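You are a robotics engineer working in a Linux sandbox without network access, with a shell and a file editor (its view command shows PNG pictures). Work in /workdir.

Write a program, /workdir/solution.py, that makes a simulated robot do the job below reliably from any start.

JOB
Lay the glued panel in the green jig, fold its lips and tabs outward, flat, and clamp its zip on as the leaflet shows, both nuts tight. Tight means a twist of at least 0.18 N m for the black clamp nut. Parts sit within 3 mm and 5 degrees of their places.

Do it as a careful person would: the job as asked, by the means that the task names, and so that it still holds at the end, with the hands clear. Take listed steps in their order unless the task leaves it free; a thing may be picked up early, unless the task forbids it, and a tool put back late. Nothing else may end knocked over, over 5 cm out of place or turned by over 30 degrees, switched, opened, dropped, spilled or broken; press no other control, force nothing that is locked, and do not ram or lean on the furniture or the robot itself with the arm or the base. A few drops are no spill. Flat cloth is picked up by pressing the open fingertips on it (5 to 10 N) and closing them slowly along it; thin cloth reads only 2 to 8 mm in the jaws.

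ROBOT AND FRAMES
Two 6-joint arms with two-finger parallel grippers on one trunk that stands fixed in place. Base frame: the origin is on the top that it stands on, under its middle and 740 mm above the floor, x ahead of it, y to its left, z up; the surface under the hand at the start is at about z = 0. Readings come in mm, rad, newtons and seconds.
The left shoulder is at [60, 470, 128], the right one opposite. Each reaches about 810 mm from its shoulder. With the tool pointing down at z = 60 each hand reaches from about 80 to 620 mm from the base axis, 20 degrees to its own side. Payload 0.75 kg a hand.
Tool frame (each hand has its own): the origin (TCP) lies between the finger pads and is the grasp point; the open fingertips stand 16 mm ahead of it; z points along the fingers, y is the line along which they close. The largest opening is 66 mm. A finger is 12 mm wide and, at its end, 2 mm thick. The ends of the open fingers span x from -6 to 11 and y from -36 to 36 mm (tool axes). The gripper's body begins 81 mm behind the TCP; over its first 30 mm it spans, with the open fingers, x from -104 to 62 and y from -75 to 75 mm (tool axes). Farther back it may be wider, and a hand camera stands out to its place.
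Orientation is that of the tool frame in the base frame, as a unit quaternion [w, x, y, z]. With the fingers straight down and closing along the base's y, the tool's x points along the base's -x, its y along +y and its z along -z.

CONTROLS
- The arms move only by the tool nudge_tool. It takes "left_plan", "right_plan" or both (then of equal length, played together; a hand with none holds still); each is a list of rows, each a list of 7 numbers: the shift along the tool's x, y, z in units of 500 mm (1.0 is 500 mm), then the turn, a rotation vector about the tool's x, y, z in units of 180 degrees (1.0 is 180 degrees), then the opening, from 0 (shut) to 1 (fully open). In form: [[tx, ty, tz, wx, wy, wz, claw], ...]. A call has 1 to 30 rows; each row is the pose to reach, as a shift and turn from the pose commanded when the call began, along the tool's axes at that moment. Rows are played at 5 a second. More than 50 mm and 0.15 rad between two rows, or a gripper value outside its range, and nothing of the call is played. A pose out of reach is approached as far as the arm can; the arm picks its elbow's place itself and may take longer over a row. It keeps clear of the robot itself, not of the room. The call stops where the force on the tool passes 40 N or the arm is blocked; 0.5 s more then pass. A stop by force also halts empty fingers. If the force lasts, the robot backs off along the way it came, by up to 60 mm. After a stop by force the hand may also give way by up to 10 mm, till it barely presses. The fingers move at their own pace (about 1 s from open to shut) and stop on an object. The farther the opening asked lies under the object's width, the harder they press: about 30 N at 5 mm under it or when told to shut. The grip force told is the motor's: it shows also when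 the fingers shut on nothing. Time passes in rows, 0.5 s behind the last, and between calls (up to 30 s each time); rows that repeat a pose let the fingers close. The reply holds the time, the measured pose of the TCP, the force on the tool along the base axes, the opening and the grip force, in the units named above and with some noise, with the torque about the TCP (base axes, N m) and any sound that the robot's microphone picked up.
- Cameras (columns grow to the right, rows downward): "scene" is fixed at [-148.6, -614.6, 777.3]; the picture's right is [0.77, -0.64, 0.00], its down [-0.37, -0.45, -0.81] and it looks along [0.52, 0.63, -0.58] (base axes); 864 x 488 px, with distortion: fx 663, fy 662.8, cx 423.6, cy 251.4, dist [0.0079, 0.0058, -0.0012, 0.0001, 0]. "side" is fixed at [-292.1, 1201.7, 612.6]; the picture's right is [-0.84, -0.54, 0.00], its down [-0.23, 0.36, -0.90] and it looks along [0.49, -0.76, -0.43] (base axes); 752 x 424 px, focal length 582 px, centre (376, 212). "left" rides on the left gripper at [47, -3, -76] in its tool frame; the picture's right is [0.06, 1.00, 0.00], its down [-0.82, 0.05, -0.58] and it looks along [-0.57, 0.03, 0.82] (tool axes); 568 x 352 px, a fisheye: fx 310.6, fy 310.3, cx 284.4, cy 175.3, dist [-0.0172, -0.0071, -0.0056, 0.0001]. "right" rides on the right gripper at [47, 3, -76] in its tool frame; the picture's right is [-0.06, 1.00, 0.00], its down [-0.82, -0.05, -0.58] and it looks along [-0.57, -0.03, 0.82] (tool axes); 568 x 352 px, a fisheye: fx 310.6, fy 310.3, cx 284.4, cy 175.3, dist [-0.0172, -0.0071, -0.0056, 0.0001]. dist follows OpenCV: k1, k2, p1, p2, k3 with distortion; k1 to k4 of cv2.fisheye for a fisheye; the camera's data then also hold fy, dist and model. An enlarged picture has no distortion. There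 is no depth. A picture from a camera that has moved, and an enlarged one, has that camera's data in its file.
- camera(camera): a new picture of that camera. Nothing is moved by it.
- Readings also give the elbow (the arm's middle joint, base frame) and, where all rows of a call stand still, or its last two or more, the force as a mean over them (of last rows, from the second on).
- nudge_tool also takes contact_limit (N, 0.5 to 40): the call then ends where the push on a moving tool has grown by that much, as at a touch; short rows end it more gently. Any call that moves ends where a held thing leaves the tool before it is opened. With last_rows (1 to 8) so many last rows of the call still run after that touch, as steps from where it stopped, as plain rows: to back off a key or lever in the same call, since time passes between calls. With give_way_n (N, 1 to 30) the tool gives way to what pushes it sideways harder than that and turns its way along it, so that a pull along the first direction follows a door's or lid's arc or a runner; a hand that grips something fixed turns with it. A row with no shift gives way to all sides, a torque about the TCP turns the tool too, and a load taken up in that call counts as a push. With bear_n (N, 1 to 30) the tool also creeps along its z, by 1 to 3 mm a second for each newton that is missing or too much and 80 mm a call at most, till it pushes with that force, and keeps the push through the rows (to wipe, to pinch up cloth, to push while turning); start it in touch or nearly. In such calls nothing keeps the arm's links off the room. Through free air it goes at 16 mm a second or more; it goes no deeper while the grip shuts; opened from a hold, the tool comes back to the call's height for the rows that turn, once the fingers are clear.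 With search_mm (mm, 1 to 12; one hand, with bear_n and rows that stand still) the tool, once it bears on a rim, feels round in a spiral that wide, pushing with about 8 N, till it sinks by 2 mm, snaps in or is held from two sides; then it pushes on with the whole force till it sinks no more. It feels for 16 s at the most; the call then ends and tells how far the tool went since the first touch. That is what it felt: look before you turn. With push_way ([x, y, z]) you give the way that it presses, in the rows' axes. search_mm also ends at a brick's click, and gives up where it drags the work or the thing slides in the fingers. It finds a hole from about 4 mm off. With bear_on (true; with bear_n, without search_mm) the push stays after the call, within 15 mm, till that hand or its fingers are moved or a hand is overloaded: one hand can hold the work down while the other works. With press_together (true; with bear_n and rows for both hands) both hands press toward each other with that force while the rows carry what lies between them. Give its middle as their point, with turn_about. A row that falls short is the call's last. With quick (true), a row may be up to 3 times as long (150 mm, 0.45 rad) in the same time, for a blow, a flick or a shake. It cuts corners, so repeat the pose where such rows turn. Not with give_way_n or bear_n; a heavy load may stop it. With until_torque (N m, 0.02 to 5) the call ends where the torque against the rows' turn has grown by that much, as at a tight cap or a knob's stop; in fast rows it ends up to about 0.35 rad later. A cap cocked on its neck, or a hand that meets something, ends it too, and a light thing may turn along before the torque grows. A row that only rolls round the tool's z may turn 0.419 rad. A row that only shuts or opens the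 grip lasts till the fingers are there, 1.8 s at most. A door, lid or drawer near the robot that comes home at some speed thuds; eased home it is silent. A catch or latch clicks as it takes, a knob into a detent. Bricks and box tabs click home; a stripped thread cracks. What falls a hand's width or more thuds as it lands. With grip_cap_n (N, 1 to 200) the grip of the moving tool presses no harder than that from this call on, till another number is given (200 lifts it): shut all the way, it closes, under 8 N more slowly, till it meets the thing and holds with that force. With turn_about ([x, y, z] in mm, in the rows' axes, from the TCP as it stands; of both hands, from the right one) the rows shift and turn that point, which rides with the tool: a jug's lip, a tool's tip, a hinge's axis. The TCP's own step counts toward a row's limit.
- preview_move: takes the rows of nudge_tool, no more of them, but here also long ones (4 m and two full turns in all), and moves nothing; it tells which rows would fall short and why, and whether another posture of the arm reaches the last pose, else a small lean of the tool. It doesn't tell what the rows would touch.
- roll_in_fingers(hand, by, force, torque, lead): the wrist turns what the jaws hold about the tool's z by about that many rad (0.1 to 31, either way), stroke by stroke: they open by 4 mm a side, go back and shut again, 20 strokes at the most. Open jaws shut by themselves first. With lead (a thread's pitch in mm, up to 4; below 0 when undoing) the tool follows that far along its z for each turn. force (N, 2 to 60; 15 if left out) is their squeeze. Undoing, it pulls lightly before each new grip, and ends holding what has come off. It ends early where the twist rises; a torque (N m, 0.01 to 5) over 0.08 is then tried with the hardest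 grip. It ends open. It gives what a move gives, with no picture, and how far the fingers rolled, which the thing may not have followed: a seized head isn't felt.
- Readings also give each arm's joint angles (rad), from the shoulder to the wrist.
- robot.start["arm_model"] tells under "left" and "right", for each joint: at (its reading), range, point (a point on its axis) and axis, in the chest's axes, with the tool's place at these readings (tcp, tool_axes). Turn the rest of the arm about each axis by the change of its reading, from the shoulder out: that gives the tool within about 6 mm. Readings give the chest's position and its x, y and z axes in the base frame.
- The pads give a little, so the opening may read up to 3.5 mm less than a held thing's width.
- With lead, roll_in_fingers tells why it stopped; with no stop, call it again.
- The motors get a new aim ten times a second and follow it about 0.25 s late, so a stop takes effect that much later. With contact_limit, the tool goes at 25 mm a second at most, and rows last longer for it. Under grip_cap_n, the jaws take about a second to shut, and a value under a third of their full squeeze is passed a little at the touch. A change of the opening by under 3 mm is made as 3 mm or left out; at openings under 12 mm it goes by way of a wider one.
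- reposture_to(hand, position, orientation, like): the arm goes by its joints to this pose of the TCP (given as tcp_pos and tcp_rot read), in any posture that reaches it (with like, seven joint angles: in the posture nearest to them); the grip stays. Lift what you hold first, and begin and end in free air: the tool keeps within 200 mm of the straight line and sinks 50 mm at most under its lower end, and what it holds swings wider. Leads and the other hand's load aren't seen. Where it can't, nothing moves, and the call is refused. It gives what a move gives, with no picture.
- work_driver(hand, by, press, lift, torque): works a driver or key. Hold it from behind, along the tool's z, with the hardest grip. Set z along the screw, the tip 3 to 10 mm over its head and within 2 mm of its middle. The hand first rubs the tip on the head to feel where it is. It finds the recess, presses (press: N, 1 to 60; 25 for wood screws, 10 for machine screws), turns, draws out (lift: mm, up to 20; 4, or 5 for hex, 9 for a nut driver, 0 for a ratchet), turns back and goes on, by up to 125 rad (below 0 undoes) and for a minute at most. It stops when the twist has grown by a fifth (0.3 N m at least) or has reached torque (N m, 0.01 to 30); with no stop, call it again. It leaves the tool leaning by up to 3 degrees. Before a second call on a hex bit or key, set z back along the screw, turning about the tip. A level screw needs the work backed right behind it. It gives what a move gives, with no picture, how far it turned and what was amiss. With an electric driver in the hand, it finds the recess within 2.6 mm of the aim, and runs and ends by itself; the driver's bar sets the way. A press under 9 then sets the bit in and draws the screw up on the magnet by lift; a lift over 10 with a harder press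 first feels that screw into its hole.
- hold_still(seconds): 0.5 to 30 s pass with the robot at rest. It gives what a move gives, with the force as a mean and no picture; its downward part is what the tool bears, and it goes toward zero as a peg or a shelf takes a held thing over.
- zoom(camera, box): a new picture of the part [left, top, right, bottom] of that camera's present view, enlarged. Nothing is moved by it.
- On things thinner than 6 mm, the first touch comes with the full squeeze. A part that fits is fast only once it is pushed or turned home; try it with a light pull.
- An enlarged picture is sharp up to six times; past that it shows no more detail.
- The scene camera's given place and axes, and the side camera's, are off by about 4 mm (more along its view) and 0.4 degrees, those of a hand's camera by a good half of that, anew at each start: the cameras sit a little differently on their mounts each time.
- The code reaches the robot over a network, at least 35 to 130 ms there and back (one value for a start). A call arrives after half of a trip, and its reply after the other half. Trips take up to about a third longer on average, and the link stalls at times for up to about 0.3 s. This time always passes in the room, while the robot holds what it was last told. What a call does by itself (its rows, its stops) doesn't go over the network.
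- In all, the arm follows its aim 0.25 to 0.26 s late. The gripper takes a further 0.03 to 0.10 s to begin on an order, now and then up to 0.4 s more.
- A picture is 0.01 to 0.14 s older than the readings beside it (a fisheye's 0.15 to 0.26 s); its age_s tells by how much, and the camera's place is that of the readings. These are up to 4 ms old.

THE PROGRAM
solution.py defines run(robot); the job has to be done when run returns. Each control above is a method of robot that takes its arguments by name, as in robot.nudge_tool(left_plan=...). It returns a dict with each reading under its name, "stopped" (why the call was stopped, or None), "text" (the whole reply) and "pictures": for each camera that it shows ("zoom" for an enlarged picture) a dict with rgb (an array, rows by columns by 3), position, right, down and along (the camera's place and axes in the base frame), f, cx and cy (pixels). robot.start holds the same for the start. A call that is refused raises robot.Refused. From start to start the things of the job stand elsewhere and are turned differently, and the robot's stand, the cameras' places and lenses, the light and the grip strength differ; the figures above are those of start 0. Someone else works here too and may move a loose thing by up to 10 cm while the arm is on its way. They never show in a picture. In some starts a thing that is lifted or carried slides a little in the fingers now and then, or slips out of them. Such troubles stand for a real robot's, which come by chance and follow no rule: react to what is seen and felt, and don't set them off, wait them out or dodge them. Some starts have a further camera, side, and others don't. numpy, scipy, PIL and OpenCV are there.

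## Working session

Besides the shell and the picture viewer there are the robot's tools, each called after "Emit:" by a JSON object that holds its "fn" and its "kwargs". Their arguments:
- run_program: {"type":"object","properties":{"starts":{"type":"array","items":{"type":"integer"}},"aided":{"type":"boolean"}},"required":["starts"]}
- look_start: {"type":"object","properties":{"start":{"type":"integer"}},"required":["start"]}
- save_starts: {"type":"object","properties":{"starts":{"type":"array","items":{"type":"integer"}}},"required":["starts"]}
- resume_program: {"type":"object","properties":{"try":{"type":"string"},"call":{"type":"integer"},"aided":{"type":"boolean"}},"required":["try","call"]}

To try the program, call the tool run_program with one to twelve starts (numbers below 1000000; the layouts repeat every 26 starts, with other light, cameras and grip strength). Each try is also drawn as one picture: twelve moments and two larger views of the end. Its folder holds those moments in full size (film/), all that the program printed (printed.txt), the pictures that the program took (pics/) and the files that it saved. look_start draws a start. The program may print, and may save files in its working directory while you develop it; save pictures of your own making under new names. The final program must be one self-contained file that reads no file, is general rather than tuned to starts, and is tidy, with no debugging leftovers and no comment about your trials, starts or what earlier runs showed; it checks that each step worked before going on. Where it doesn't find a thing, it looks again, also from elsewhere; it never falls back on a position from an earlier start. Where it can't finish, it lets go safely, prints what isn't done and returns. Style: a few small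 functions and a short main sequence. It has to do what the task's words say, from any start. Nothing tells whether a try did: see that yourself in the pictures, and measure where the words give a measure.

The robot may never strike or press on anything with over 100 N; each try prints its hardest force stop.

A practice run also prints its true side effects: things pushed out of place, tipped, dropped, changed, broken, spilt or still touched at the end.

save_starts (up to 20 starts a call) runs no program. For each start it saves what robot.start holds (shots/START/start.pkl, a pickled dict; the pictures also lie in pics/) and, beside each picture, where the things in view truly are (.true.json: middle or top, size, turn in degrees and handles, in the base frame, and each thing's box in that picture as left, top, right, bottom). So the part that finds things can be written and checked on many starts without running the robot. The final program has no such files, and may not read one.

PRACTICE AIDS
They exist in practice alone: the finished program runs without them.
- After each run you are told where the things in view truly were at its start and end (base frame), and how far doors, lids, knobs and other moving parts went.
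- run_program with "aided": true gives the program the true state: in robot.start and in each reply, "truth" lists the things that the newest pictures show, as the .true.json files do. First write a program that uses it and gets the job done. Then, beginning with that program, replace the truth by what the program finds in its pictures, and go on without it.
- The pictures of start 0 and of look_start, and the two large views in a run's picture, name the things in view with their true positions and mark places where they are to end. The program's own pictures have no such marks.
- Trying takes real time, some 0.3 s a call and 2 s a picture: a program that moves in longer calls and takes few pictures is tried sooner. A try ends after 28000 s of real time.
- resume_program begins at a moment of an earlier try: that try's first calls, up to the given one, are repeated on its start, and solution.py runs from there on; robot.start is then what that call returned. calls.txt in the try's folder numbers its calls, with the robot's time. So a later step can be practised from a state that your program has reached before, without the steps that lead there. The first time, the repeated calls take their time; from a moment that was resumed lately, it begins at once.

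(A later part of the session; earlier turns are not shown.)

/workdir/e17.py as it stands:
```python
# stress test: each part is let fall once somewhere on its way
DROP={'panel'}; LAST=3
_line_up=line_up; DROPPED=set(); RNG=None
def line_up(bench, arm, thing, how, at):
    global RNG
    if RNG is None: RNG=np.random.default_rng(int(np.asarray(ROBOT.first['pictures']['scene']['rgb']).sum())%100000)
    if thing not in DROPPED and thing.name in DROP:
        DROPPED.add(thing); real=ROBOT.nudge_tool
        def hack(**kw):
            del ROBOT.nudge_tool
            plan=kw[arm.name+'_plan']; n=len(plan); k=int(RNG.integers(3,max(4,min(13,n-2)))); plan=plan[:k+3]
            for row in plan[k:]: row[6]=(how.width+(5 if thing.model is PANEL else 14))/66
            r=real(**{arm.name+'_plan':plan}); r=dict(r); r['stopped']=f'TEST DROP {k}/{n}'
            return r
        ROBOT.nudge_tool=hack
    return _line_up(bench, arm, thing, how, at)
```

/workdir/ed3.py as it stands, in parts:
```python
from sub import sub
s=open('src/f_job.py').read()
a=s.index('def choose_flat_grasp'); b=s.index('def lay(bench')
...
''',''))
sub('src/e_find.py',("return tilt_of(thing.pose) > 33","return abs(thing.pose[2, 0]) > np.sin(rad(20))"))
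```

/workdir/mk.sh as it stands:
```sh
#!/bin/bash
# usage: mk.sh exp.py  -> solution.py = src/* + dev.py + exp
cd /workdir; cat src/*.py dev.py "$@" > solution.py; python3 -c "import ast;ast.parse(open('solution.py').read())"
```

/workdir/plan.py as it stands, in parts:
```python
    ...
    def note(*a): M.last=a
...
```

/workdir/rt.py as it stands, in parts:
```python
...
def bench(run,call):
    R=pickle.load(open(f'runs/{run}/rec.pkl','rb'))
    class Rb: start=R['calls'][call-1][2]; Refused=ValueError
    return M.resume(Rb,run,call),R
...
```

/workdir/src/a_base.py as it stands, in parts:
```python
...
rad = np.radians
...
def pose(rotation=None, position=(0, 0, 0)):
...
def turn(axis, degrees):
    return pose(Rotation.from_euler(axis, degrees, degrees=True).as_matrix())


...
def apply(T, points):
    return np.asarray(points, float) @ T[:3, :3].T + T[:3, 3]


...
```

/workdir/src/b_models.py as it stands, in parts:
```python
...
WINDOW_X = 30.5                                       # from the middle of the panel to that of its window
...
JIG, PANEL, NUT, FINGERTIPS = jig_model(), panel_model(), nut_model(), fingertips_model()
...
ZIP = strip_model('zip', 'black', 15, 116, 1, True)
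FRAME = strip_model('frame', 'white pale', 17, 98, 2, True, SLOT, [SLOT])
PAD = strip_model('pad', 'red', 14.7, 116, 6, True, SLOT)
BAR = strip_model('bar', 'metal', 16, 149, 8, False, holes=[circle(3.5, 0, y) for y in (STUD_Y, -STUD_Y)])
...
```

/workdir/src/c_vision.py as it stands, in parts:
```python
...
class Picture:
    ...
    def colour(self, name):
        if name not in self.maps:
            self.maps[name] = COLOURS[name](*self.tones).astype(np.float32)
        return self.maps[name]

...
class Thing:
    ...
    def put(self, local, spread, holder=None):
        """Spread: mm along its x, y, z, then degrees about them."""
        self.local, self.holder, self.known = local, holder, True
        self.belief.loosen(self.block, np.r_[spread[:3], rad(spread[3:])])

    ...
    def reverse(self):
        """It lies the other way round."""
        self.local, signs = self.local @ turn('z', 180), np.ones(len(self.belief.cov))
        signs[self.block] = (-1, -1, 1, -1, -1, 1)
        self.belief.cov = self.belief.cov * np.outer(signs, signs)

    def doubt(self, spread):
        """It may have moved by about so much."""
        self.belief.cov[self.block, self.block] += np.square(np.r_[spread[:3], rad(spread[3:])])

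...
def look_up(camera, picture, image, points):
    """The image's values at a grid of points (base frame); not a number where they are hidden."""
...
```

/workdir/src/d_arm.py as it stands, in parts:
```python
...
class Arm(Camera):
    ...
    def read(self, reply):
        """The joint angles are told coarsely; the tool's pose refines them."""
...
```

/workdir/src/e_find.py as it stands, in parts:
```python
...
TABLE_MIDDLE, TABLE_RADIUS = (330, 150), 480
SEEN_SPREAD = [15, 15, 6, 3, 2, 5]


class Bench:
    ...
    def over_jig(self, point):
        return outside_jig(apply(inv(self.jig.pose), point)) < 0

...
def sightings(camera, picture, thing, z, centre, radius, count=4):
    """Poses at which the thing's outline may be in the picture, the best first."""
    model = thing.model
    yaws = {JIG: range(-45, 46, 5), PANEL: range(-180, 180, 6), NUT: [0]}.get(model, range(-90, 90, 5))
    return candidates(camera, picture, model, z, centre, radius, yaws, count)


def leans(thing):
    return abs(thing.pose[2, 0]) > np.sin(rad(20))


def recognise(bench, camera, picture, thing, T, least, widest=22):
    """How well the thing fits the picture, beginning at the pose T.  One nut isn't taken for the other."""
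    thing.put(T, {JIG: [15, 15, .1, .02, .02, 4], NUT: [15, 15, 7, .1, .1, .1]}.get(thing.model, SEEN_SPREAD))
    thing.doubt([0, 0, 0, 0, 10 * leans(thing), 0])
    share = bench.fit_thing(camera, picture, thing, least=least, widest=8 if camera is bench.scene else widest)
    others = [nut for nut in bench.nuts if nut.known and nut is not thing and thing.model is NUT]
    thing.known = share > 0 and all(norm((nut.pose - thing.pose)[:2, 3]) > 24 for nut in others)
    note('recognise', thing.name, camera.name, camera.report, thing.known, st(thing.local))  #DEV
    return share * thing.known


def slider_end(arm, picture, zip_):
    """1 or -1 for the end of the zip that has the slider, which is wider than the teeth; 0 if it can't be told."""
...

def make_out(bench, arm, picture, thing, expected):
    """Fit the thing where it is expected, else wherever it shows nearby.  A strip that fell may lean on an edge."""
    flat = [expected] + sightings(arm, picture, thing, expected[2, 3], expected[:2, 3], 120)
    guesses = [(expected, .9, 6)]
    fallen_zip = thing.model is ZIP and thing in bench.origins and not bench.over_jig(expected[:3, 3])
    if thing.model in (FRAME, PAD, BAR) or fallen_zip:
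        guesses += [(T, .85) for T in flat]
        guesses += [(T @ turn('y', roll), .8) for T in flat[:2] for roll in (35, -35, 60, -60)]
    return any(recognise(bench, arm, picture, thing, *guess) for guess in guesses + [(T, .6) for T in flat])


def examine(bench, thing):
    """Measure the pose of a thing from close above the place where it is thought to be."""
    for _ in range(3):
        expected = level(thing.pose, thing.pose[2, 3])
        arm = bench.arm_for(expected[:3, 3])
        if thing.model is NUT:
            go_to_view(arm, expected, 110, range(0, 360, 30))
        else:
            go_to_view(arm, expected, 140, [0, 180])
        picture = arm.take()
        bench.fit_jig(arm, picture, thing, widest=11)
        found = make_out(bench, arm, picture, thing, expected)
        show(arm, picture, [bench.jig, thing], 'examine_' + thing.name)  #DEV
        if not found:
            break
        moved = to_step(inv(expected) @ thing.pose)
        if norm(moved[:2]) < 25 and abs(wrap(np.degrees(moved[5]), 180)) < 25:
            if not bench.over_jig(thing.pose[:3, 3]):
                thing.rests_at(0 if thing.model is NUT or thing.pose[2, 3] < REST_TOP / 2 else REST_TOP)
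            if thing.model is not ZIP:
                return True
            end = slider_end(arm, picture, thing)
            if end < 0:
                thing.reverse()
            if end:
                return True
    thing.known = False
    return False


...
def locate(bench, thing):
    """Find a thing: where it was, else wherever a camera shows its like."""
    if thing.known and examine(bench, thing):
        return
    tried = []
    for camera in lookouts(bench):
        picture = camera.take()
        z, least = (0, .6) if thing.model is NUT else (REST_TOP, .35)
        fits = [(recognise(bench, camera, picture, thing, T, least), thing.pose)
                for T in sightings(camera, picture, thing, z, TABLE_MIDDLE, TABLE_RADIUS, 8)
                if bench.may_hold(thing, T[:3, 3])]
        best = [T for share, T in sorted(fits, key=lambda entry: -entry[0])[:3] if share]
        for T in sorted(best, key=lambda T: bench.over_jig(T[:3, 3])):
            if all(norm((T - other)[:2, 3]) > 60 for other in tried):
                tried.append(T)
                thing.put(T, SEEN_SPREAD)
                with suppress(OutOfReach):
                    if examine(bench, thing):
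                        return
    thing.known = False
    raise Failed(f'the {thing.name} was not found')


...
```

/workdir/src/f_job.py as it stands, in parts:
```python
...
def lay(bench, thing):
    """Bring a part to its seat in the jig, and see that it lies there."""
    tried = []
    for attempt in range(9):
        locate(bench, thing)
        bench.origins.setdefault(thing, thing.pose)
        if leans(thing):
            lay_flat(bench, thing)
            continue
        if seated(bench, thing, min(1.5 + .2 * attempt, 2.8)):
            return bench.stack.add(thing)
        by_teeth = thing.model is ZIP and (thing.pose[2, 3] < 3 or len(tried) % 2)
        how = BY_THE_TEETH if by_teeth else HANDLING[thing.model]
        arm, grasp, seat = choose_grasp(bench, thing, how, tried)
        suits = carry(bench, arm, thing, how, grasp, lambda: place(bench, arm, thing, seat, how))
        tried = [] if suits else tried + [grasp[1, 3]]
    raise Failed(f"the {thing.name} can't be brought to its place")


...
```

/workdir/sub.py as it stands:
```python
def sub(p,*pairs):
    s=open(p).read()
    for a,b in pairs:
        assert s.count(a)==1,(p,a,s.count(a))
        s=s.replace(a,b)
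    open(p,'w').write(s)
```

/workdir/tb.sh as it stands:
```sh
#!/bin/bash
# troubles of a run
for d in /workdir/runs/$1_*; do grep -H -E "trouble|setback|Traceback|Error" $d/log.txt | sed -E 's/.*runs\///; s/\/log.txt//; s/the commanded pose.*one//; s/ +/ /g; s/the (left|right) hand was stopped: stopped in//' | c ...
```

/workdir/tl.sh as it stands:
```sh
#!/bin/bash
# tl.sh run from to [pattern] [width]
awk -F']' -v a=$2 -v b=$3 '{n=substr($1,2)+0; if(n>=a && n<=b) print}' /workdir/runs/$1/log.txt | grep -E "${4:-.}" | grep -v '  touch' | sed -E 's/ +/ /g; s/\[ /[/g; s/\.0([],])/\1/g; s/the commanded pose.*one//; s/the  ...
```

```bash
cd /workdir && ./tb.sh 083 | cut -c1-150 | head -24; ./tl.sh 083_start261 38 62 'recognise|grasp|trouble' 130 | head -24; ls runs/083_start261/*panel*.jpg | head
```

```text
083_start261:[42] trouble the left hand was stopped: TEST DROP 9/18 38.5 TRUE [318.0, 229.0, 48.0] y-90.0 t20 [18.0, 77.0]
083_start261:[101] setback the panel was not found
083_start261:[160] setback the panel was not found
083_start261:[221] setback the panel was not found
083_start263:[46] trouble the left hand was stopped: TEST DROP 6/17 38.5 TRUE [314.0, 304.0, 38.0] y-91.0 t17 [6.0, 70.0]
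083_start266:[42] trouble the left hand was stopped: TEST DROP 10/17 38.1 TRUE [301.0, 184.0, 29.0] y-92.0 t5 [20.0, 39.0]
083_start266:[59] trouble  row 4 (left hand): the held thing left the tool; 13.3 TRUE [303.0, 185.0, 29.0] y-93.0 t5 [20.0, 38.0]
083_start268:[62] trouble the left hand was stopped: TEST DROP 11/17 38.2 TRUE [305.0, 266.0, 39.0] y-91.0 t10 [20.0, 59.0]
083_start268:[75] trouble the fingers don't get down to the panel 42.2 TRUE [295.0, 271.0, 40.0] y-96.0 t10 [20.0, 60.0]
083_start270:[48] trouble the left hand was stopped: TEST DROP 11/18 38.5 TRUE [270.0, 229.0, 41.0] y-87.0 t11 [20.0, 62.0]
083_start273:[44] trouble the left hand was stopped: TEST DROP 12/17 38.5 TRUE [304.0, 129.0, 27.0] y-90.0 t3 [20.0, 33.0]
083_start278:[42] trouble the left hand was stopped: TEST DROP 12/17 38.5 TRUE [309.0, 130.0, 28.0] y-89.0 t4 [19.0, 37.0]
083_start281:[42] trouble the left hand was stopped: TEST DROP 12/18 37.8 TRUE [300.0, 156.0, 38.0] y-89.0 t10 [20.0, 57.0]
[42] trouble TEST DROP 9/18 38.5 TRUE [318, 229, 48] y-90.0 t20 [18, 77]
[46] recognise panel left 0.0 0/75 e0/39 s0.00 False [308.84 140.22 14. 0. 0. 0.15]
[46] recognise panel left 1.7 1/78 e0/41 s0.01 False [308.88 139.99 13.89 -0. 0. 0.15]
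[46] recognise panel left 5.9 58/111 e31/51 s0.09 False [333.44 221.5 13.62 -0.04 -0.08 5.99]
[46] recognise panel left 4.7 16/69 e5/50 s0.02 False [280.96 254.89 14.01 -0.01 0.1 -167.97]
[46] recognise panel left 3.4 32/71 e15/47 s0.03 False [283.32 220.23 14. -0.07 0.02 -174. ]
[46] recognise panel left 3.2 24/118 e0/51 s0.00 False [336.3 194.01 14. 0. -0. 6. ]
[48] recognise panel scene 80.7 167/176 e65/70 s1.13 False [342.45 290.81 19.46 -0.09 -0.03 0.31]
[48] recognise panel scene 72.4 164/176 e64/70 s1.01 False [344.57 248.19 16.21 0.3 0.14 -0.26]
[48] recognise panel scene 14.0 68/176 e25/70 s0.08 True [287.07 247.81 17.71 6.59 12.8 -176.63]
[48] recognise panel scene 55.2 103/176 e13/70 s0.99 False [342.09 221.03 16.09 -0.39 0.18 -5.71]
[48] recognise panel scene 2.5 30/176 e30/70 s-0.01 False [447.29 559.9 14.19 -0.01 -0.01 -89.99]
[48] recognise panel scene 4.3 37/176 e36/70 s-0.01 False [365.06 627.23 14.27 0.01 0. 179.99]
[48] recognise panel scene 3.6 11/176 e9/70 s-0.00 False [327.7 358.68 14.54 -0.28 0.2 107.96]
[48] recognise panel scene 2.2 54/176 e7/70 s0.02 False [289.78 277.43 14.38 0.06 -0.03 -179.99]
[50] recognise panel left 0.6 35/75 e0/39 s0.00 False [287.07 247.92 17.71 0. 0. -177.53]
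[50] recognise panel left 8.9 38/72 e6/37 s0.06 False [288.25 247.03 17.43 -0.14 -0. -177.57]
[50] recognise panel left 8.3 39/71 e7/36 s0.06 False [287.66 225.07 18.2 -0. -0.06 173.98]
[50] recognise panel left 17.9 56/111 e21/39 s0.10 False [336.78 241.28 17.12 0.04 0.22 -0.12]
[50] recognise panel left 5.5 48/133 e14/43 s0.05 False [334.76 214.75 17.95 0.01 -0.03 -6.02]
[50] recognise panel left 8.7 39/71 e7/36 s0.06 False [285.54 252.05 17.11 0.06 -0.02 179.95]
[52] recognise panel left 1.1 15/148 e8/51 s-0.03 False [517.52 217.66 13.96 -0. 0. 180. ]
[52] recognise panel left 82.4 137/141 e44/46 s0.43 False [347.8 246.38 21.12 -0.03 -0.03 -0.06]
[52] recognise panel left 11.5 46/95 e10/54 s0.12 False [275.67 237.36 13.61 0.03 -0.01 179.97]
runs/083_start261/030_examine_panel.jpg
runs/083_start261/032_pregrasp_panel.jpg
runs/083_start261/046_examine_panel.jpg
runs/083_start261/050_examine_panel.jpg
runs/083_start261/063_examine_panel.jpg
runs/083_start261/066_examine_panel.jpg
runs/083_start261/109_examine_panel.jpg
runs/083_start261/122_examine_panel.jpg
runs/083_start261/125_examine_panel.jpg
runs/083_start261/168_examine_panel.jpg
```

```bash
cd /workdir && cat > ed4.py <<'E'
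from sub import sub
s=open('src/e_find.py').read()
a=s.index('def make_out'); b=s.index('def examine')
s=s[:a]+'''def make_out(bench, arm, picture, thing, expected):
    """Fit the thing where it is expected, else wherever it shows nearby.  A part that was handled may lie askew."""
    flat = [expected] + sightings(arm, picture, thing, expected[2, 3], expected[:2, 3], 120)
    guesses = [(expected, .9, 6)] + [(T, .85) for T in flat if thing.model is not NUT]
    if thing in bench.origins:
        guesses += [(T, .9, 22, True) for T in flat]
        if thing.model in (FRAME, PAD, BAR) or (thing.model is ZIP and not bench.over_jig(expected[:3, 3])):
            guesses += [(T @ turn('y', roll), .8, 22, True) for T in flat[:2] for roll in (35, -35, 60, -60)]
    return any(recognise(bench, arm, picture, thing, *guess) for guess in guesses + [(T, .6) for T in flat])


'''+s[b:]
open('src/e_find.py','w').write(s)
sub('src/e_find.py',
("SEEN_SPREAD = [15, 15, 6, 3, 2, 5]\n","SEEN_SPREAD, ASKEW_SPREAD = [15, 15, 6, 3, 2, 5], [15, 15, 15, 8, 10, 5]\n"),
("T, least, widest=22):","T, least, widest=22, askew=False):"),
("""    thing.put(T, {JIG: [15, 15, .1, .02, .02, 4], NUT: [15, 15, 7, .1, .1, .1]}.get(thing.model, SEEN_SPREAD))
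    thing.doubt([0, 0, 0, 0, 10 * leans(thing), 0])
""","""    spreads = {JIG: [15, 15, .1, .02, .02, 4], NUT: [15, 15, 7, .1, .1, .1]}
    thing.put(T, spreads.get(thing.model, ASKEW_SPREAD if askew else SEEN_SPREAD))
"""),
("recognise(bench, camera, picture, thing, T, least), thing.pose)","recognise(bench, camera, picture, thing, T, least, askew=thing in bench.origins), thing.pose)"),
('''def leans(thing):
    return abs(thing.pose[2, 0]) > np.sin(rad(20))


''',''),
)
sub('src/f_job.py',("        if leans(thing):\n","        if thing.model is not PANEL and abs(thing.pose[2, 0]) > np.sin(rad(20)):\n"))
s=open('e17.py').read()
s=s.replace("k=int(RNG.integers(3,max(4,min(13,n-2))));","k=int(RNG.integers(7,10));")
open('e17.py','w').write(s)
E
python3 ed4.py; grep -n "leans" src/*.py; ./mk.sh e17.py; awk 'length>120' src/*.py | grep -v '#DEV'
```

```text
src/d_arm.py:9:LEAFLET_FOOT, LEAFLET_SLOPE = 180.0, .7               # it stands behind the jig, at this x or more, and leans back
src/e_find.py:54:    """The tool's pose with its fingertips at a point of T.  At yaw 0 the camera looks, and the wrist leans, to x."""
src/f_job.py:230:    """The open fingers go astride a strip that leans on an edge.  Where there is room, they push it off that edge."""
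```

```bash
cd /workdir && cat > ed5.py <<'E'
from sub import sub
sub('src/e_find.py',
("def make_out(",'''def window_side(arm, picture, panel):
    """1 or -1 for the side of the panel that has the window."""
    points = [[(side * WINDOW_X, y, 1) for y in range(-70, 71, 10)] for side in (1, -1)]
    pale = np.nanmean(look_up(arm, picture, picture.colour('pale'), apply(panel.pose, points)), 1)
    note('window', pale)  #DEV
    return -1 if pale[0] > pale[1] + .3 else 1


def make_out('''),
("""            if thing.model is not ZIP:
                return True
            end = slider_end(arm, picture, thing)
            if end < 0:
                thing.reverse()
            if end:
                return True
""","""            way_round = {ZIP: slider_end, PANEL: window_side}.get(thing.model, lambda *_: 1)(arm, picture, thing)
            if way_round < 0:
                thing.reverse()
            if way_round:
                return True
"""))
E
python3 ed5.py; ./mk.sh e17.py; awk 'length>120' src/*.py | grep -v '#DEV'
```

```text
(no output)
```

Emit:
{"fn": "run_program", "kwargs": {"starts": [261,264,267,271,275,283], "aided": true}}

```text
start 261: the program ran to its end; ended at 251 s after 131 calls; force stops 0; side effects: none; picture: runs/084_start261/film.png
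truly, at the start (base frame, mm): glued purse panel middle [335.0, 416.0, 15.0], turned -88.0 degrees; black zip middle [317.0, -147.0, 17.0], turned 34.0 degrees; white stiffener frame middle [354.0, -202.0, 15.0], turned 34.0 degrees; red press pad middle [439.0, 149.0, 17.0], turned -91.0 degrees; press bar middle [503.0, 148.0, 18.0], turned -91.0 degrees; black clamp nut middle [133.0, 341.0, 8.0], turned 90.0 degrees; black clamp nut middle [582.0, 373.0, 8.0], turned -56.0 degrees; letter e type middle [388.0, -467.0, 20.0], turned -90.0 degrees; letter r type middle [388.0, -511.0, 20.0], turned 90.0 degrees; letter t type middle [442.0, -489.0, 20.0], turned -90.0 degrees; letter m type middle [442.0, -533.0, 20.0], turned -90.0 degrees; slotted plate middle [370.0, -365.0, 17.0], turned 0.0 degrees; type board middle [415.0, -555.0, 5.0], turned -90.0 degrees; plate rest middle [370.0, -365.0, 7.0], turned -90.0 degrees; leaflet middle [609.0, -555.0, 133.0], turned -90.0 degrees; lower window lip middle [359.0, 416.0, 19.0], turned to 68.0 degrees (shut 0.0, open 110.0)
truly, at the end (base frame, mm): glued purse panel middle [305.0, 115.0, 21.0], turned -90.0 degrees; black zip middle [317.0, -147.0, 17.0], turned 34.0 degrees; white stiffener frame middle [354.0, -202.0, 15.0], turned 34.0 degrees; red press pad middle [439.0, 149.0, 17.0], turned -91.0 degrees; press bar middle [503.0, 148.0, 18.0], turned -91.0 degrees; black clamp nut middle [133.0, 341.0, 8.0], turned 90.0 degrees; black clamp nut middle [582.0, 373.0, 8.0], turned -56.0 degrees; panel rest middle [335.0, 416.0, 7.0], turned -88.0 degrees; letter e type middle [388.0, -467.0, 20.0], turned -90.0 degrees; letter r type middle [388.0, -511.0, 20.0], turned 90.0 degrees; slotted plate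 middle [370.0, -365.0, 17.0], turned 0.0 degrees; plate rest middle [370.0, -365.0, 7.0], turned -90.0 degrees; letter t type middle [442.0, -489.0, 20.0], turned -90.0 degrees; letter m type middle [442.0, -533.0, 20.0], turned -90.0 degrees; type board middle [415.0, -555.0, 5.0], turned -90.0 degrees; first end tab middle [335.0, 203.0, 22.0], turned to -0.0 degrees (shut 0.0, open 110.0)
truly, parts that move: lower window lip turns from 0 (shut) to 110 (open) degrees: 68 at the start, -0 to 68 on the way, -0 at the end; upper window lip turns from 0 (shut) to 110 (open) degrees: 68 at the start, -0 to 68 on the way, -0 at the end; second end tab turns from 0 (shut) to 110 (open) degrees: 68 at the start, -0 to 68 on the way, 0 at the end; first end tab turns from 0 (shut) to 110 (open) degrees: 68 at the start, -0 to 68 on the way, -0 at the end

start 264: the program ran to its end; ended at 210 s after 103 calls; force stops 0; side effects: none; picture: runs/084_start264/film.png
truly, at the start (base frame, mm): glued purse panel middle [232.0, 416.0, 15.0], turned -99.0 degrees; black zip middle [355.0, -117.0, 17.0], turned -20.0 degrees; white stiffener frame middle [332.0, -179.0, 15.0], turned -20.0 degrees; red press pad middle [438.0, 115.0, 17.0], turned -90.0 degrees; press bar middle [502.0, 115.0, 18.0], turned -90.0 degrees; black clamp nut middle [439.0, 270.0, 8.0], turned 130.0 degrees; black clamp nut middle [502.0, 338.0, 8.0], turned -74.0 degrees; zip rest middle [343.0, -148.0, 7.0], turned -110.0 degrees; second end tab middle [250.0, 326.0, 18.0], turned to 68.0 degrees (shut 0.0, open 110.0); bar rest middle [470.0, 115.0, 7.0], turned -90.0 degrees; upper window lip middle [269.0, 410.0, 19.0], turned to 68.0 degrees (shut 0.0, open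 110.0); lower window lip middle [256.0, 412.0, 19.0], turned to 68.0 degrees (shut 0.0, open 110.0); panel rest middle [232.0, 416.0, 7.0], turned -99.0 degrees; first end tab middle [275.0, 496.0, 18.0], turned to 68.0 degrees (shut 0.0, open 110.0); leaflet middle [641.0, 98.0, 133.0], turned -89.0 degrees; slotted plate middle [370.0, -365.0, 17.0], turned 0.0 degrees
truly, at the end (base frame, mm): glued purse panel middle [305.0, 115.0, 21.0], turned -90.0 degrees; black zip middle [355.0, -117.0, 17.0], turned -20.0 degrees; white stiffener frame middle [332.0, -179.0, 15.0], turned -20.0 degrees; red press pad middle [438.0, 115.0, 17.0], turned -90.0 degrees; press bar middle [502.0, 115.0, 18.0], turned -90.0 degrees; black clamp nut middle [439.0, 270.0, 8.0], turned 130.0 degrees; black clamp nut middle [502.0, 338.0, 8.0], turned -74.0 degrees; panel rest middle [232.0, 416.0, 7.0], turned -99.0 degrees; letter e type middle [388.0, -467.0, 20.0], turned -90.0 degrees; letter r type middle [388.0, -511.0, 20.0], turned 90.0 degrees; slotted plate middle [370.0, -365.0, 17.0], turned 0.0 degrees; plate rest middle [370.0, -365.0, 7.0], turned -90.0 degrees; letter t type middle [442.0, -489.0, 20.0], turned -90.0 degrees; letter m type middle [442.0, -533.0, 20.0], turned -90.0 degrees; type board middle [415.0, -555.0, 5.0], turned -90.0 degrees; first end tab middle [336.0, 202.0, 22.0], turned to -0.0 degrees (shut 0.0, open 110.0)
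truly, parts that move: second end tab turns from 0 (shut) to 110 (open) degrees: 68 at the start, -0 to 68 on the way, -0 at the end; upper window lip turns from 0 (shut) to 110 (open) degrees: 68 at the start, -0 to 68 on the way, -0 at the end; lower window lip turns from 0 (shut) to 110 (open) degrees: 68 at the start, -0 to 68 on the way, -0 at the end; first end tab turns from 0 (shut) to 110 (open) degrees: 68 at the start, -0 to 68 on the way, -0 at the end

start 267: the program ran to its end; ended at 227 s after 116 calls; force stops 0; side effects: none; picture: runs/084_start267/film.png
truly, at the start (base frame, mm): glued purse panel middle [244.0, 433.0, 15.0], turned -91.0 degrees; black zip middle [224.0, -87.0, 17.0], turned -9.0 degrees; white stiffener frame middle [214.0, -152.0, 15.0], turned -9.0 degrees; red press pad middle [438.0, 115.0, 17.0], turned -90.0 degrees; press bar middle [502.0, 115.0, 18.0], turned -90.0 degrees; black clamp nut middle [433.0, 462.0, 8.0], turned 174.0 degrees; black clamp nut middle [416.0, 315.0, 8.0], turned -116.0 degrees; zip rest middle [219.0, -119.0, 7.0], turned -99.0 degrees; second end tab middle [274.0, 347.0, 18.0], turned to 68.0 degrees (shut 0.0, open 110.0); upper window lip middle [281.0, 432.0, 19.0], turned to 68.0 degrees (shut 0.0, open 110.0); lower window lip middle [268.0, 432.0, 19.0], turned to 68.0 degrees (shut 0.0, open 110.0); panel rest middle [244.0, 433.0, 7.0], turned -91.0 degrees; bar rest middle [470.0, 115.0, 7.0], turned -90.0 degrees; first end tab middle [275.0, 518.0, 18.0], turned to 68.0 degrees (shut 0.0, open 110.0); leaflet middle [637.0, 83.0, 133.0], turned -91.0 degrees; slotted plate middle [370.0, -365.0, 17.0], turned 0.0 degrees
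truly, at the end (base frame, mm): glued purse panel middle [305.0, 116.0, 21.0], turned -90.0 degrees; black zip middle [224.0, -87.0, 17.0], turned -9.0 degrees; white stiffener frame middle [214.0, -152.0, 15.0], turned -9.0 degrees; red press pad middle [438.0, 115.0, 17.0], turned -90.0 degrees; press bar middle [502.0, 115.0, 18.0], turned -90.0 degrees; black clamp nut middle [433.0, 462.0, 8.0], turned 174.0 degrees; black clamp nut middle [416.0, 315.0, 8.0], turned -116.0 degrees; letter e type middle [388.0, -467.0, 20.0], turned -90.0 degrees; panel rest middle [244.0, 433.0, 7.0], turned -91.0 degrees; letter r type middle [388.0, -511.0, 20.0], turned 90.0 degrees; slotted plate middle [370.0, -365.0, 17.0], turned 0.0 degrees; letter t type middle [442.0, -489.0, 20.0], turned -90.0 degrees; plate rest middle [370.0, -365.0, 7.0], turned -90.0 degrees; letter m type middle [442.0, -533.0, 20.0], turned -90.0 degrees; type board middle [415.0, -555.0, 5.0], turned -90.0 degrees; first end tab middle [335.0, 203.0, 22.0], turned to -0.0 degrees (shut 0.0, open 110.0)
truly, parts that move: second end tab turns from 0 (shut) to 110 (open) degrees: 68 at the start, -0 to 68 on the way, 0 at the end; upper window lip turns from 0 (shut) to 110 (open) degrees: 68 at the start, -0 to 68 on the way, -0 at the end; lower window lip turns from 0 (shut) to 110 (open) degrees: 68 at the start, -0 to 68 on the way, -0 at the end; first end tab turns from 0 (shut) to 110 (open) degrees: 68 at the start, -0 to 68 on the way, -0 at the end

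start 271: the program ran to its end; ended at 210 s after 109 calls; force stops 0; side effects: none; picture: runs/084_start271/film.png
truly, at the start (base frame, mm): glued purse panel middle [269.0, 401.0, 15.0], turned -95.0 degrees; black zip middle [369.0, -98.0, 17.0], turned -1.0 degrees; white stiffener frame middle [367.0, -164.0, 15.0], turned -1.0 degrees; red press pad middle [432.0, 113.0, 17.0], turned -86.0 degrees; press bar middle [495.0, 117.0, 18.0], turned -86.0 degrees; black clamp nut middle [383.0, 353.0, 8.0], turned -92.0 degrees; black clamp nut middle [433.0, 264.0, 8.0], turned -112.0 degrees; zip rest middle [368.0, -131.0, 7.0], turned -91.0 degrees; second end tab middle [293.0, 313.0, 18.0], turned to 68.0 degrees (shut 0.0, open 110.0); lower window lip middle [293.0, 400.0, 19.0], turned to 68.0 degrees (shut 0.0, open 110.0); upper window lip middle [306.0, 399.0, 19.0], turned to 68.0 degrees (shut 0.0, open 110.0); bar rest middle [464.0, 115.0, 7.0], turned -86.0 degrees; panel rest middle [269.0, 401.0, 7.0], turned -95.0 degrees; first end tab middle [306.0, 485.0, 18.0], turned to 68.0 degrees (shut 0.0, open 110.0); leaflet middle [639.0, 153.0, 133.0], turned -89.0 degrees; slotted plate middle [370.0, -365.0, 17.0], turned 0.0 degrees
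truly, at the end (base frame, mm): glued purse panel middle [306.0, 114.0, 21.0], turned -90.0 degrees; black zip middle [369.0, -98.0, 17.0], turned -1.0 degrees; white stiffener frame middle [367.0, -164.0, 15.0], turned -1.0 degrees; red press pad middle [432.0, 113.0, 17.0], turned -86.0 degrees; press bar middle [495.0, 117.0, 18.0], turned -86.0 degrees; black clamp nut middle [383.0, 353.0, 8.0], turned -92.0 degrees; black clamp nut middle [433.0, 264.0, 8.0], turned -112.0 degrees; letter e type middle [388.0, -467.0, 20.0], turned -90.0 degrees; panel rest middle [269.0, 401.0, 7.0], turned -95.0 degrees; letter r type middle [388.0, -511.0, 20.0], turned 90.0 degrees; slotted plate middle [370.0, -365.0, 17.0], turned 0.0 degrees; letter t type middle [442.0, -489.0, 20.0], turned -90.0 degrees; plate rest middle [370.0, -365.0, 7.0], turned -90.0 degrees; letter m type middle [442.0, -533.0, 20.0], turned -90.0 degrees; type board middle [415.0, -555.0, 5.0], turned -90.0 degrees; first end tab middle [336.0, 202.0, 22.0], turned to -0.0 degrees (shut 0.0, open 110.0)
truly, parts that move: second end tab turns from 0 (shut) to 110 (open) degrees: 68 at the start, -0 to 68 on the way, -0 at the end; lower window lip turns from 0 (shut) to 110 (open) degrees: 68 at the start, -0 to 68 on the way, -0 at the end; upper window lip turns from 0 (shut) to 110 (open) degrees: 68 at the start, -0 to 68 on the way, -0 at the end; first end tab turns from 0 (shut) to 110 (open) degrees: 68 at the start, -0 to 68 on the way, -0 at the end

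start 275: the program ran to its end; ended at 238 s after 119 calls; force stops 0; side effects: none; picture: runs/084_start275/film.png
truly, at the start (base frame, mm): glued purse panel middle [287.0, 427.0, 15.0], turned -84.0 degrees; black zip middle [263.0, -145.0, 17.0], turned 10.0 degrees; white stiffener frame middle [275.0, -210.0, 15.0], turned 10.0 degrees; red press pad middle [429.0, 95.0, 17.0], turned -88.0 degrees; press bar middle [493.0, 98.0, 18.0], turned -88.0 degrees; black clamp nut middle [403.0, 345.0, 8.0], turned -91.0 degrees; black clamp nut middle [568.0, 457.0, 8.0], turned 107.0 degrees; zip rest middle [269.0, -178.0, 7.0], turned -80.0 degrees; bar rest middle [461.0, 96.0, 7.0], turned -88.0 degrees; second end tab middle [327.0, 345.0, 18.0], turned to 68.0 degrees (shut 0.0, open 110.0); lower window lip middle [311.0, 429.0, 19.0], turned to 68.0 degrees (shut 0.0, open 110.0); upper window lip middle [324.0, 431.0, 19.0], turned to 68.0 degrees (shut 0.0, open 110.0); panel rest middle [287.0, 427.0, 7.0], turned -84.0 degrees; first end tab middle [309.0, 516.0, 18.0], turned to 68.0 degrees (shut 0.0, open 110.0); leaflet middle [645.0, 115.0, 133.0], turned -90.0 degrees; slotted plate middle [370.0, -365.0, 17.0], turned 0.0 degrees
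truly, at the end (base frame, mm): glued purse panel middle [305.0, 115.0, 21.0], turned -90.0 degrees; black zip middle [263.0, -145.0, 17.0], turned 10.0 degrees; white stiffener frame middle [275.0, -210.0, 15.0], turned 10.0 degrees; red press pad middle [429.0, 95.0, 17.0], turned -88.0 degrees; press bar middle [493.0, 98.0, 18.0], turned -88.0 degrees; black clamp nut middle [403.0, 345.0, 8.0], turned -91.0 degrees; black clamp nut middle [568.0, 457.0, 8.0], turned 107.0 degrees; panel rest middle [287.0, 427.0, 7.0], turned -84.0 degrees; letter e type middle [388.0, -467.0, 20.0], turned -90.0 degrees; letter r type middle [388.0, -511.0, 20.0], turned 90.0 degrees; slotted plate middle [370.0, -365.0, 17.0], turned 0.0 degrees; plate rest middle [370.0, -365.0, 7.0], turned -90.0 degrees; letter t type middle [442.0, -489.0, 20.0], turned -90.0 degrees; letter m type middle [442.0, -533.0, 20.0], turned -90.0 degrees; type board middle [415.0, -555.0, 5.0], turned -90.0 degrees; first end tab middle [335.0, 202.0, 22.0], turned to -0.0 degrees (shut 0.0, open 110.0)
truly, parts that move: second end tab turns from 0 (shut) to 110 (open) degrees: 68 at the start, -0 to 68 on the way, -0 at the end; lower window lip turns from 0 (shut) to 110 (open) degrees: 68 at the start, -0 to 68 on the way, -0 at the end; upper window lip turns from 0 (shut) to 110 (open) degrees: 68 at the start, -0 to 68 on the way, -0 at the end; first end tab turns from 0 (shut) to 110 (open) degrees: 68 at the start, -0 to 68 on the way, -0 at the end

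start 283: the program ran to its end; ended at 219 s after 107 calls; force stops 0; side effects: none; picture: runs/084_start283/film.png
truly, at the start (base frame, mm): glued purse panel middle [279.0, 397.0, 15.0], turned -87.0 degrees; black zip middle [340.0, -147.0, 17.0], turned -6.0 degrees; white stiffener frame middle [334.0, -213.0, 15.0], turned -6.0 degrees; red press pad middle [431.0, 114.0, 17.0], turned -91.0 degrees; press bar middle [495.0, 113.0, 18.0], turned -91.0 degrees; black clamp nut middle [391.0, 398.0, 8.0], turned 103.0 degrees; black clamp nut middle [416.0, 465.0, 8.0], turned -5.0 degrees; zip rest middle [337.0, -180.0, 7.0], turned -96.0 degrees; bar rest middle [463.0, 114.0, 7.0], turned -91.0 degrees; lower window lip middle [303.0, 398.0, 19.0], turned to 68.0 degrees (shut 0.0, open 110.0); upper window lip middle [316.0, 399.0, 19.0], turned to 68.0 degrees (shut 0.0, open 110.0); panel rest middle [279.0, 397.0, 7.0], turned -87.0 degrees; leaflet middle [630.0, 96.0, 133.0], turned -89.0 degrees; first end tab middle [304.0, 484.0, 18.0], turned to 68.0 degrees (shut 0.0, open 110.0); slotted plate middle [370.0, -365.0, 17.0], turned 0.0 degrees; plate rest middle [370.0, -365.0, 7.0], turned -90.0 degrees
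truly, at the end (base frame, mm): glued purse panel middle [305.0, 114.0, 21.0], turned -90.0 degrees; black zip middle [340.0, -147.0, 17.0], turned -6.0 degrees; white stiffener frame middle [334.0, -213.0, 15.0], turned -6.0 degrees; red press pad middle [431.0, 114.0, 17.0], turned -91.0 degrees; press bar middle [495.0, 113.0, 18.0], turned -91.0 degrees; black clamp nut middle [391.0, 398.0, 8.0], turned 103.0 degrees; black clamp nut middle [416.0, 465.0, 8.0], turned -5.0 degrees; letter e type middle [388.0, -467.0, 20.0], turned -90.0 degrees; letter r type middle [388.0, -511.0, 20.0], turned 90.0 degrees; panel rest middle [279.0, 397.0, 7.0], turned -87.0 degrees; slotted plate middle [370.0, -365.0, 17.0], turned 0.0 degrees; plate rest middle [370.0, -365.0, 7.0], turned -90.0 degrees; letter t type middle [442.0, -489.0, 20.0], turned -90.0 degrees; letter m type middle [442.0, -533.0, 20.0], turned -90.0 degrees; type board middle [415.0, -555.0, 5.0], turned -90.0 degrees; first end tab middle [336.0, 202.0, 22.0], turned to -0.0 degrees (shut 0.0, open 110.0)
truly, parts that move: lower window lip turns from 0 (shut) to 110 (open) degrees: 68 at the start, -0 to 68 on the way, -0 at the end; upper window lip turns from 0 (shut) to 110 (open) degrees: 68 at the start, -0 to 68 on the way, -0 at the end; first end tab turns from 0 (shut) to 110 (open) degrees: 68 at the start, -0 to 68 on the way, -0 at the end; second end tab turns from 0 (shut) to 110 (open) degrees: 68 at the start, -0 to 68 on the way, -0 at the end
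```

```bash
cd /workdir && ls && cat mk.sh final.sh && cat e3.py && ./mk.sh e3.py && wc -l solution.py && ls runs | tail -20
```

```text
bak
bias.py
cal0.pkl
cal3.pkl
cal4.pkl
cams006.pkl
cm.py
dev.py
dev_util.py
e1.py
e10.py
e11.py
e12.py
e13.py
e14.py
e15.py
e16.py
e17.py
e2.py
e3.py
e4.py
e5.py
e6.py
e7.py
e8.py
e9.py
ed1.py
ed2.py
ed3.py
ed4.py
ed5.py
final.sh
fm.py
fs.py
geo.py
ib.py
jb.py
lay.pkl
lg.sh
lib0.py
lp.py
m1.py
m2.py
m3.py
m4.py
m5.py
m6.py
m7.py
m8.py
m_cal.py
m_col.py
m_fing.py
m_fr.py
m_fr2.py
m_fr3.py
m_jig.py
m_kin.py
m_kin2.py
m_moved.py
m_parts.py
m_parts2.py
m_parts3.py
m_reach.py
m_scene.py
m_set.py
m_shape.py
m_sl.py
m_tip.py
m_tip2.py
m_tip3.py
m_zip.py
mk.sh
mv.py
ns.py
nutset.py
off.py
off2.py
pics
plan.py
plan2.py
q1.py
q2.py
q3.py
q4.py
q5.py
replay28.py
rk.py
rk2.py
rs.py
rt.py
runs
shots
solution.py
src
start0
sub.py
t1.py
t2.py
t3.py
t3b.py
t4.py
t5.py
t6.py
t7.py
tb.sh
tipcal.pkl
tl.sh
tr.py
tr2.py
v
x_common.py
#!/bin/bash
# usage: mk.sh exp.py  -> solution.py = src/* + dev.py + exp
cd /workdir; cat src/*.py dev.py "$@" > solution.py; python3 -c "import ast;ast.parse(open('solution.py').read())"
#!/bin/bash
cd /workdir; cat src/*.py | grep -v '#DEV$' > solution.py; python3 -c "import ast;ast.parse(open('solution.py').read())"; wc solution.py
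1590 solution.py
081_start235
081_start236
081_start247
082_start235
082_start236
082_start247
083_start261
083_start263
083_start266
083_start268
083_start270
083_start273
083_start278
083_start281
084_start261
084_start264
084_start267
084_start271
084_start275
084_start283
```

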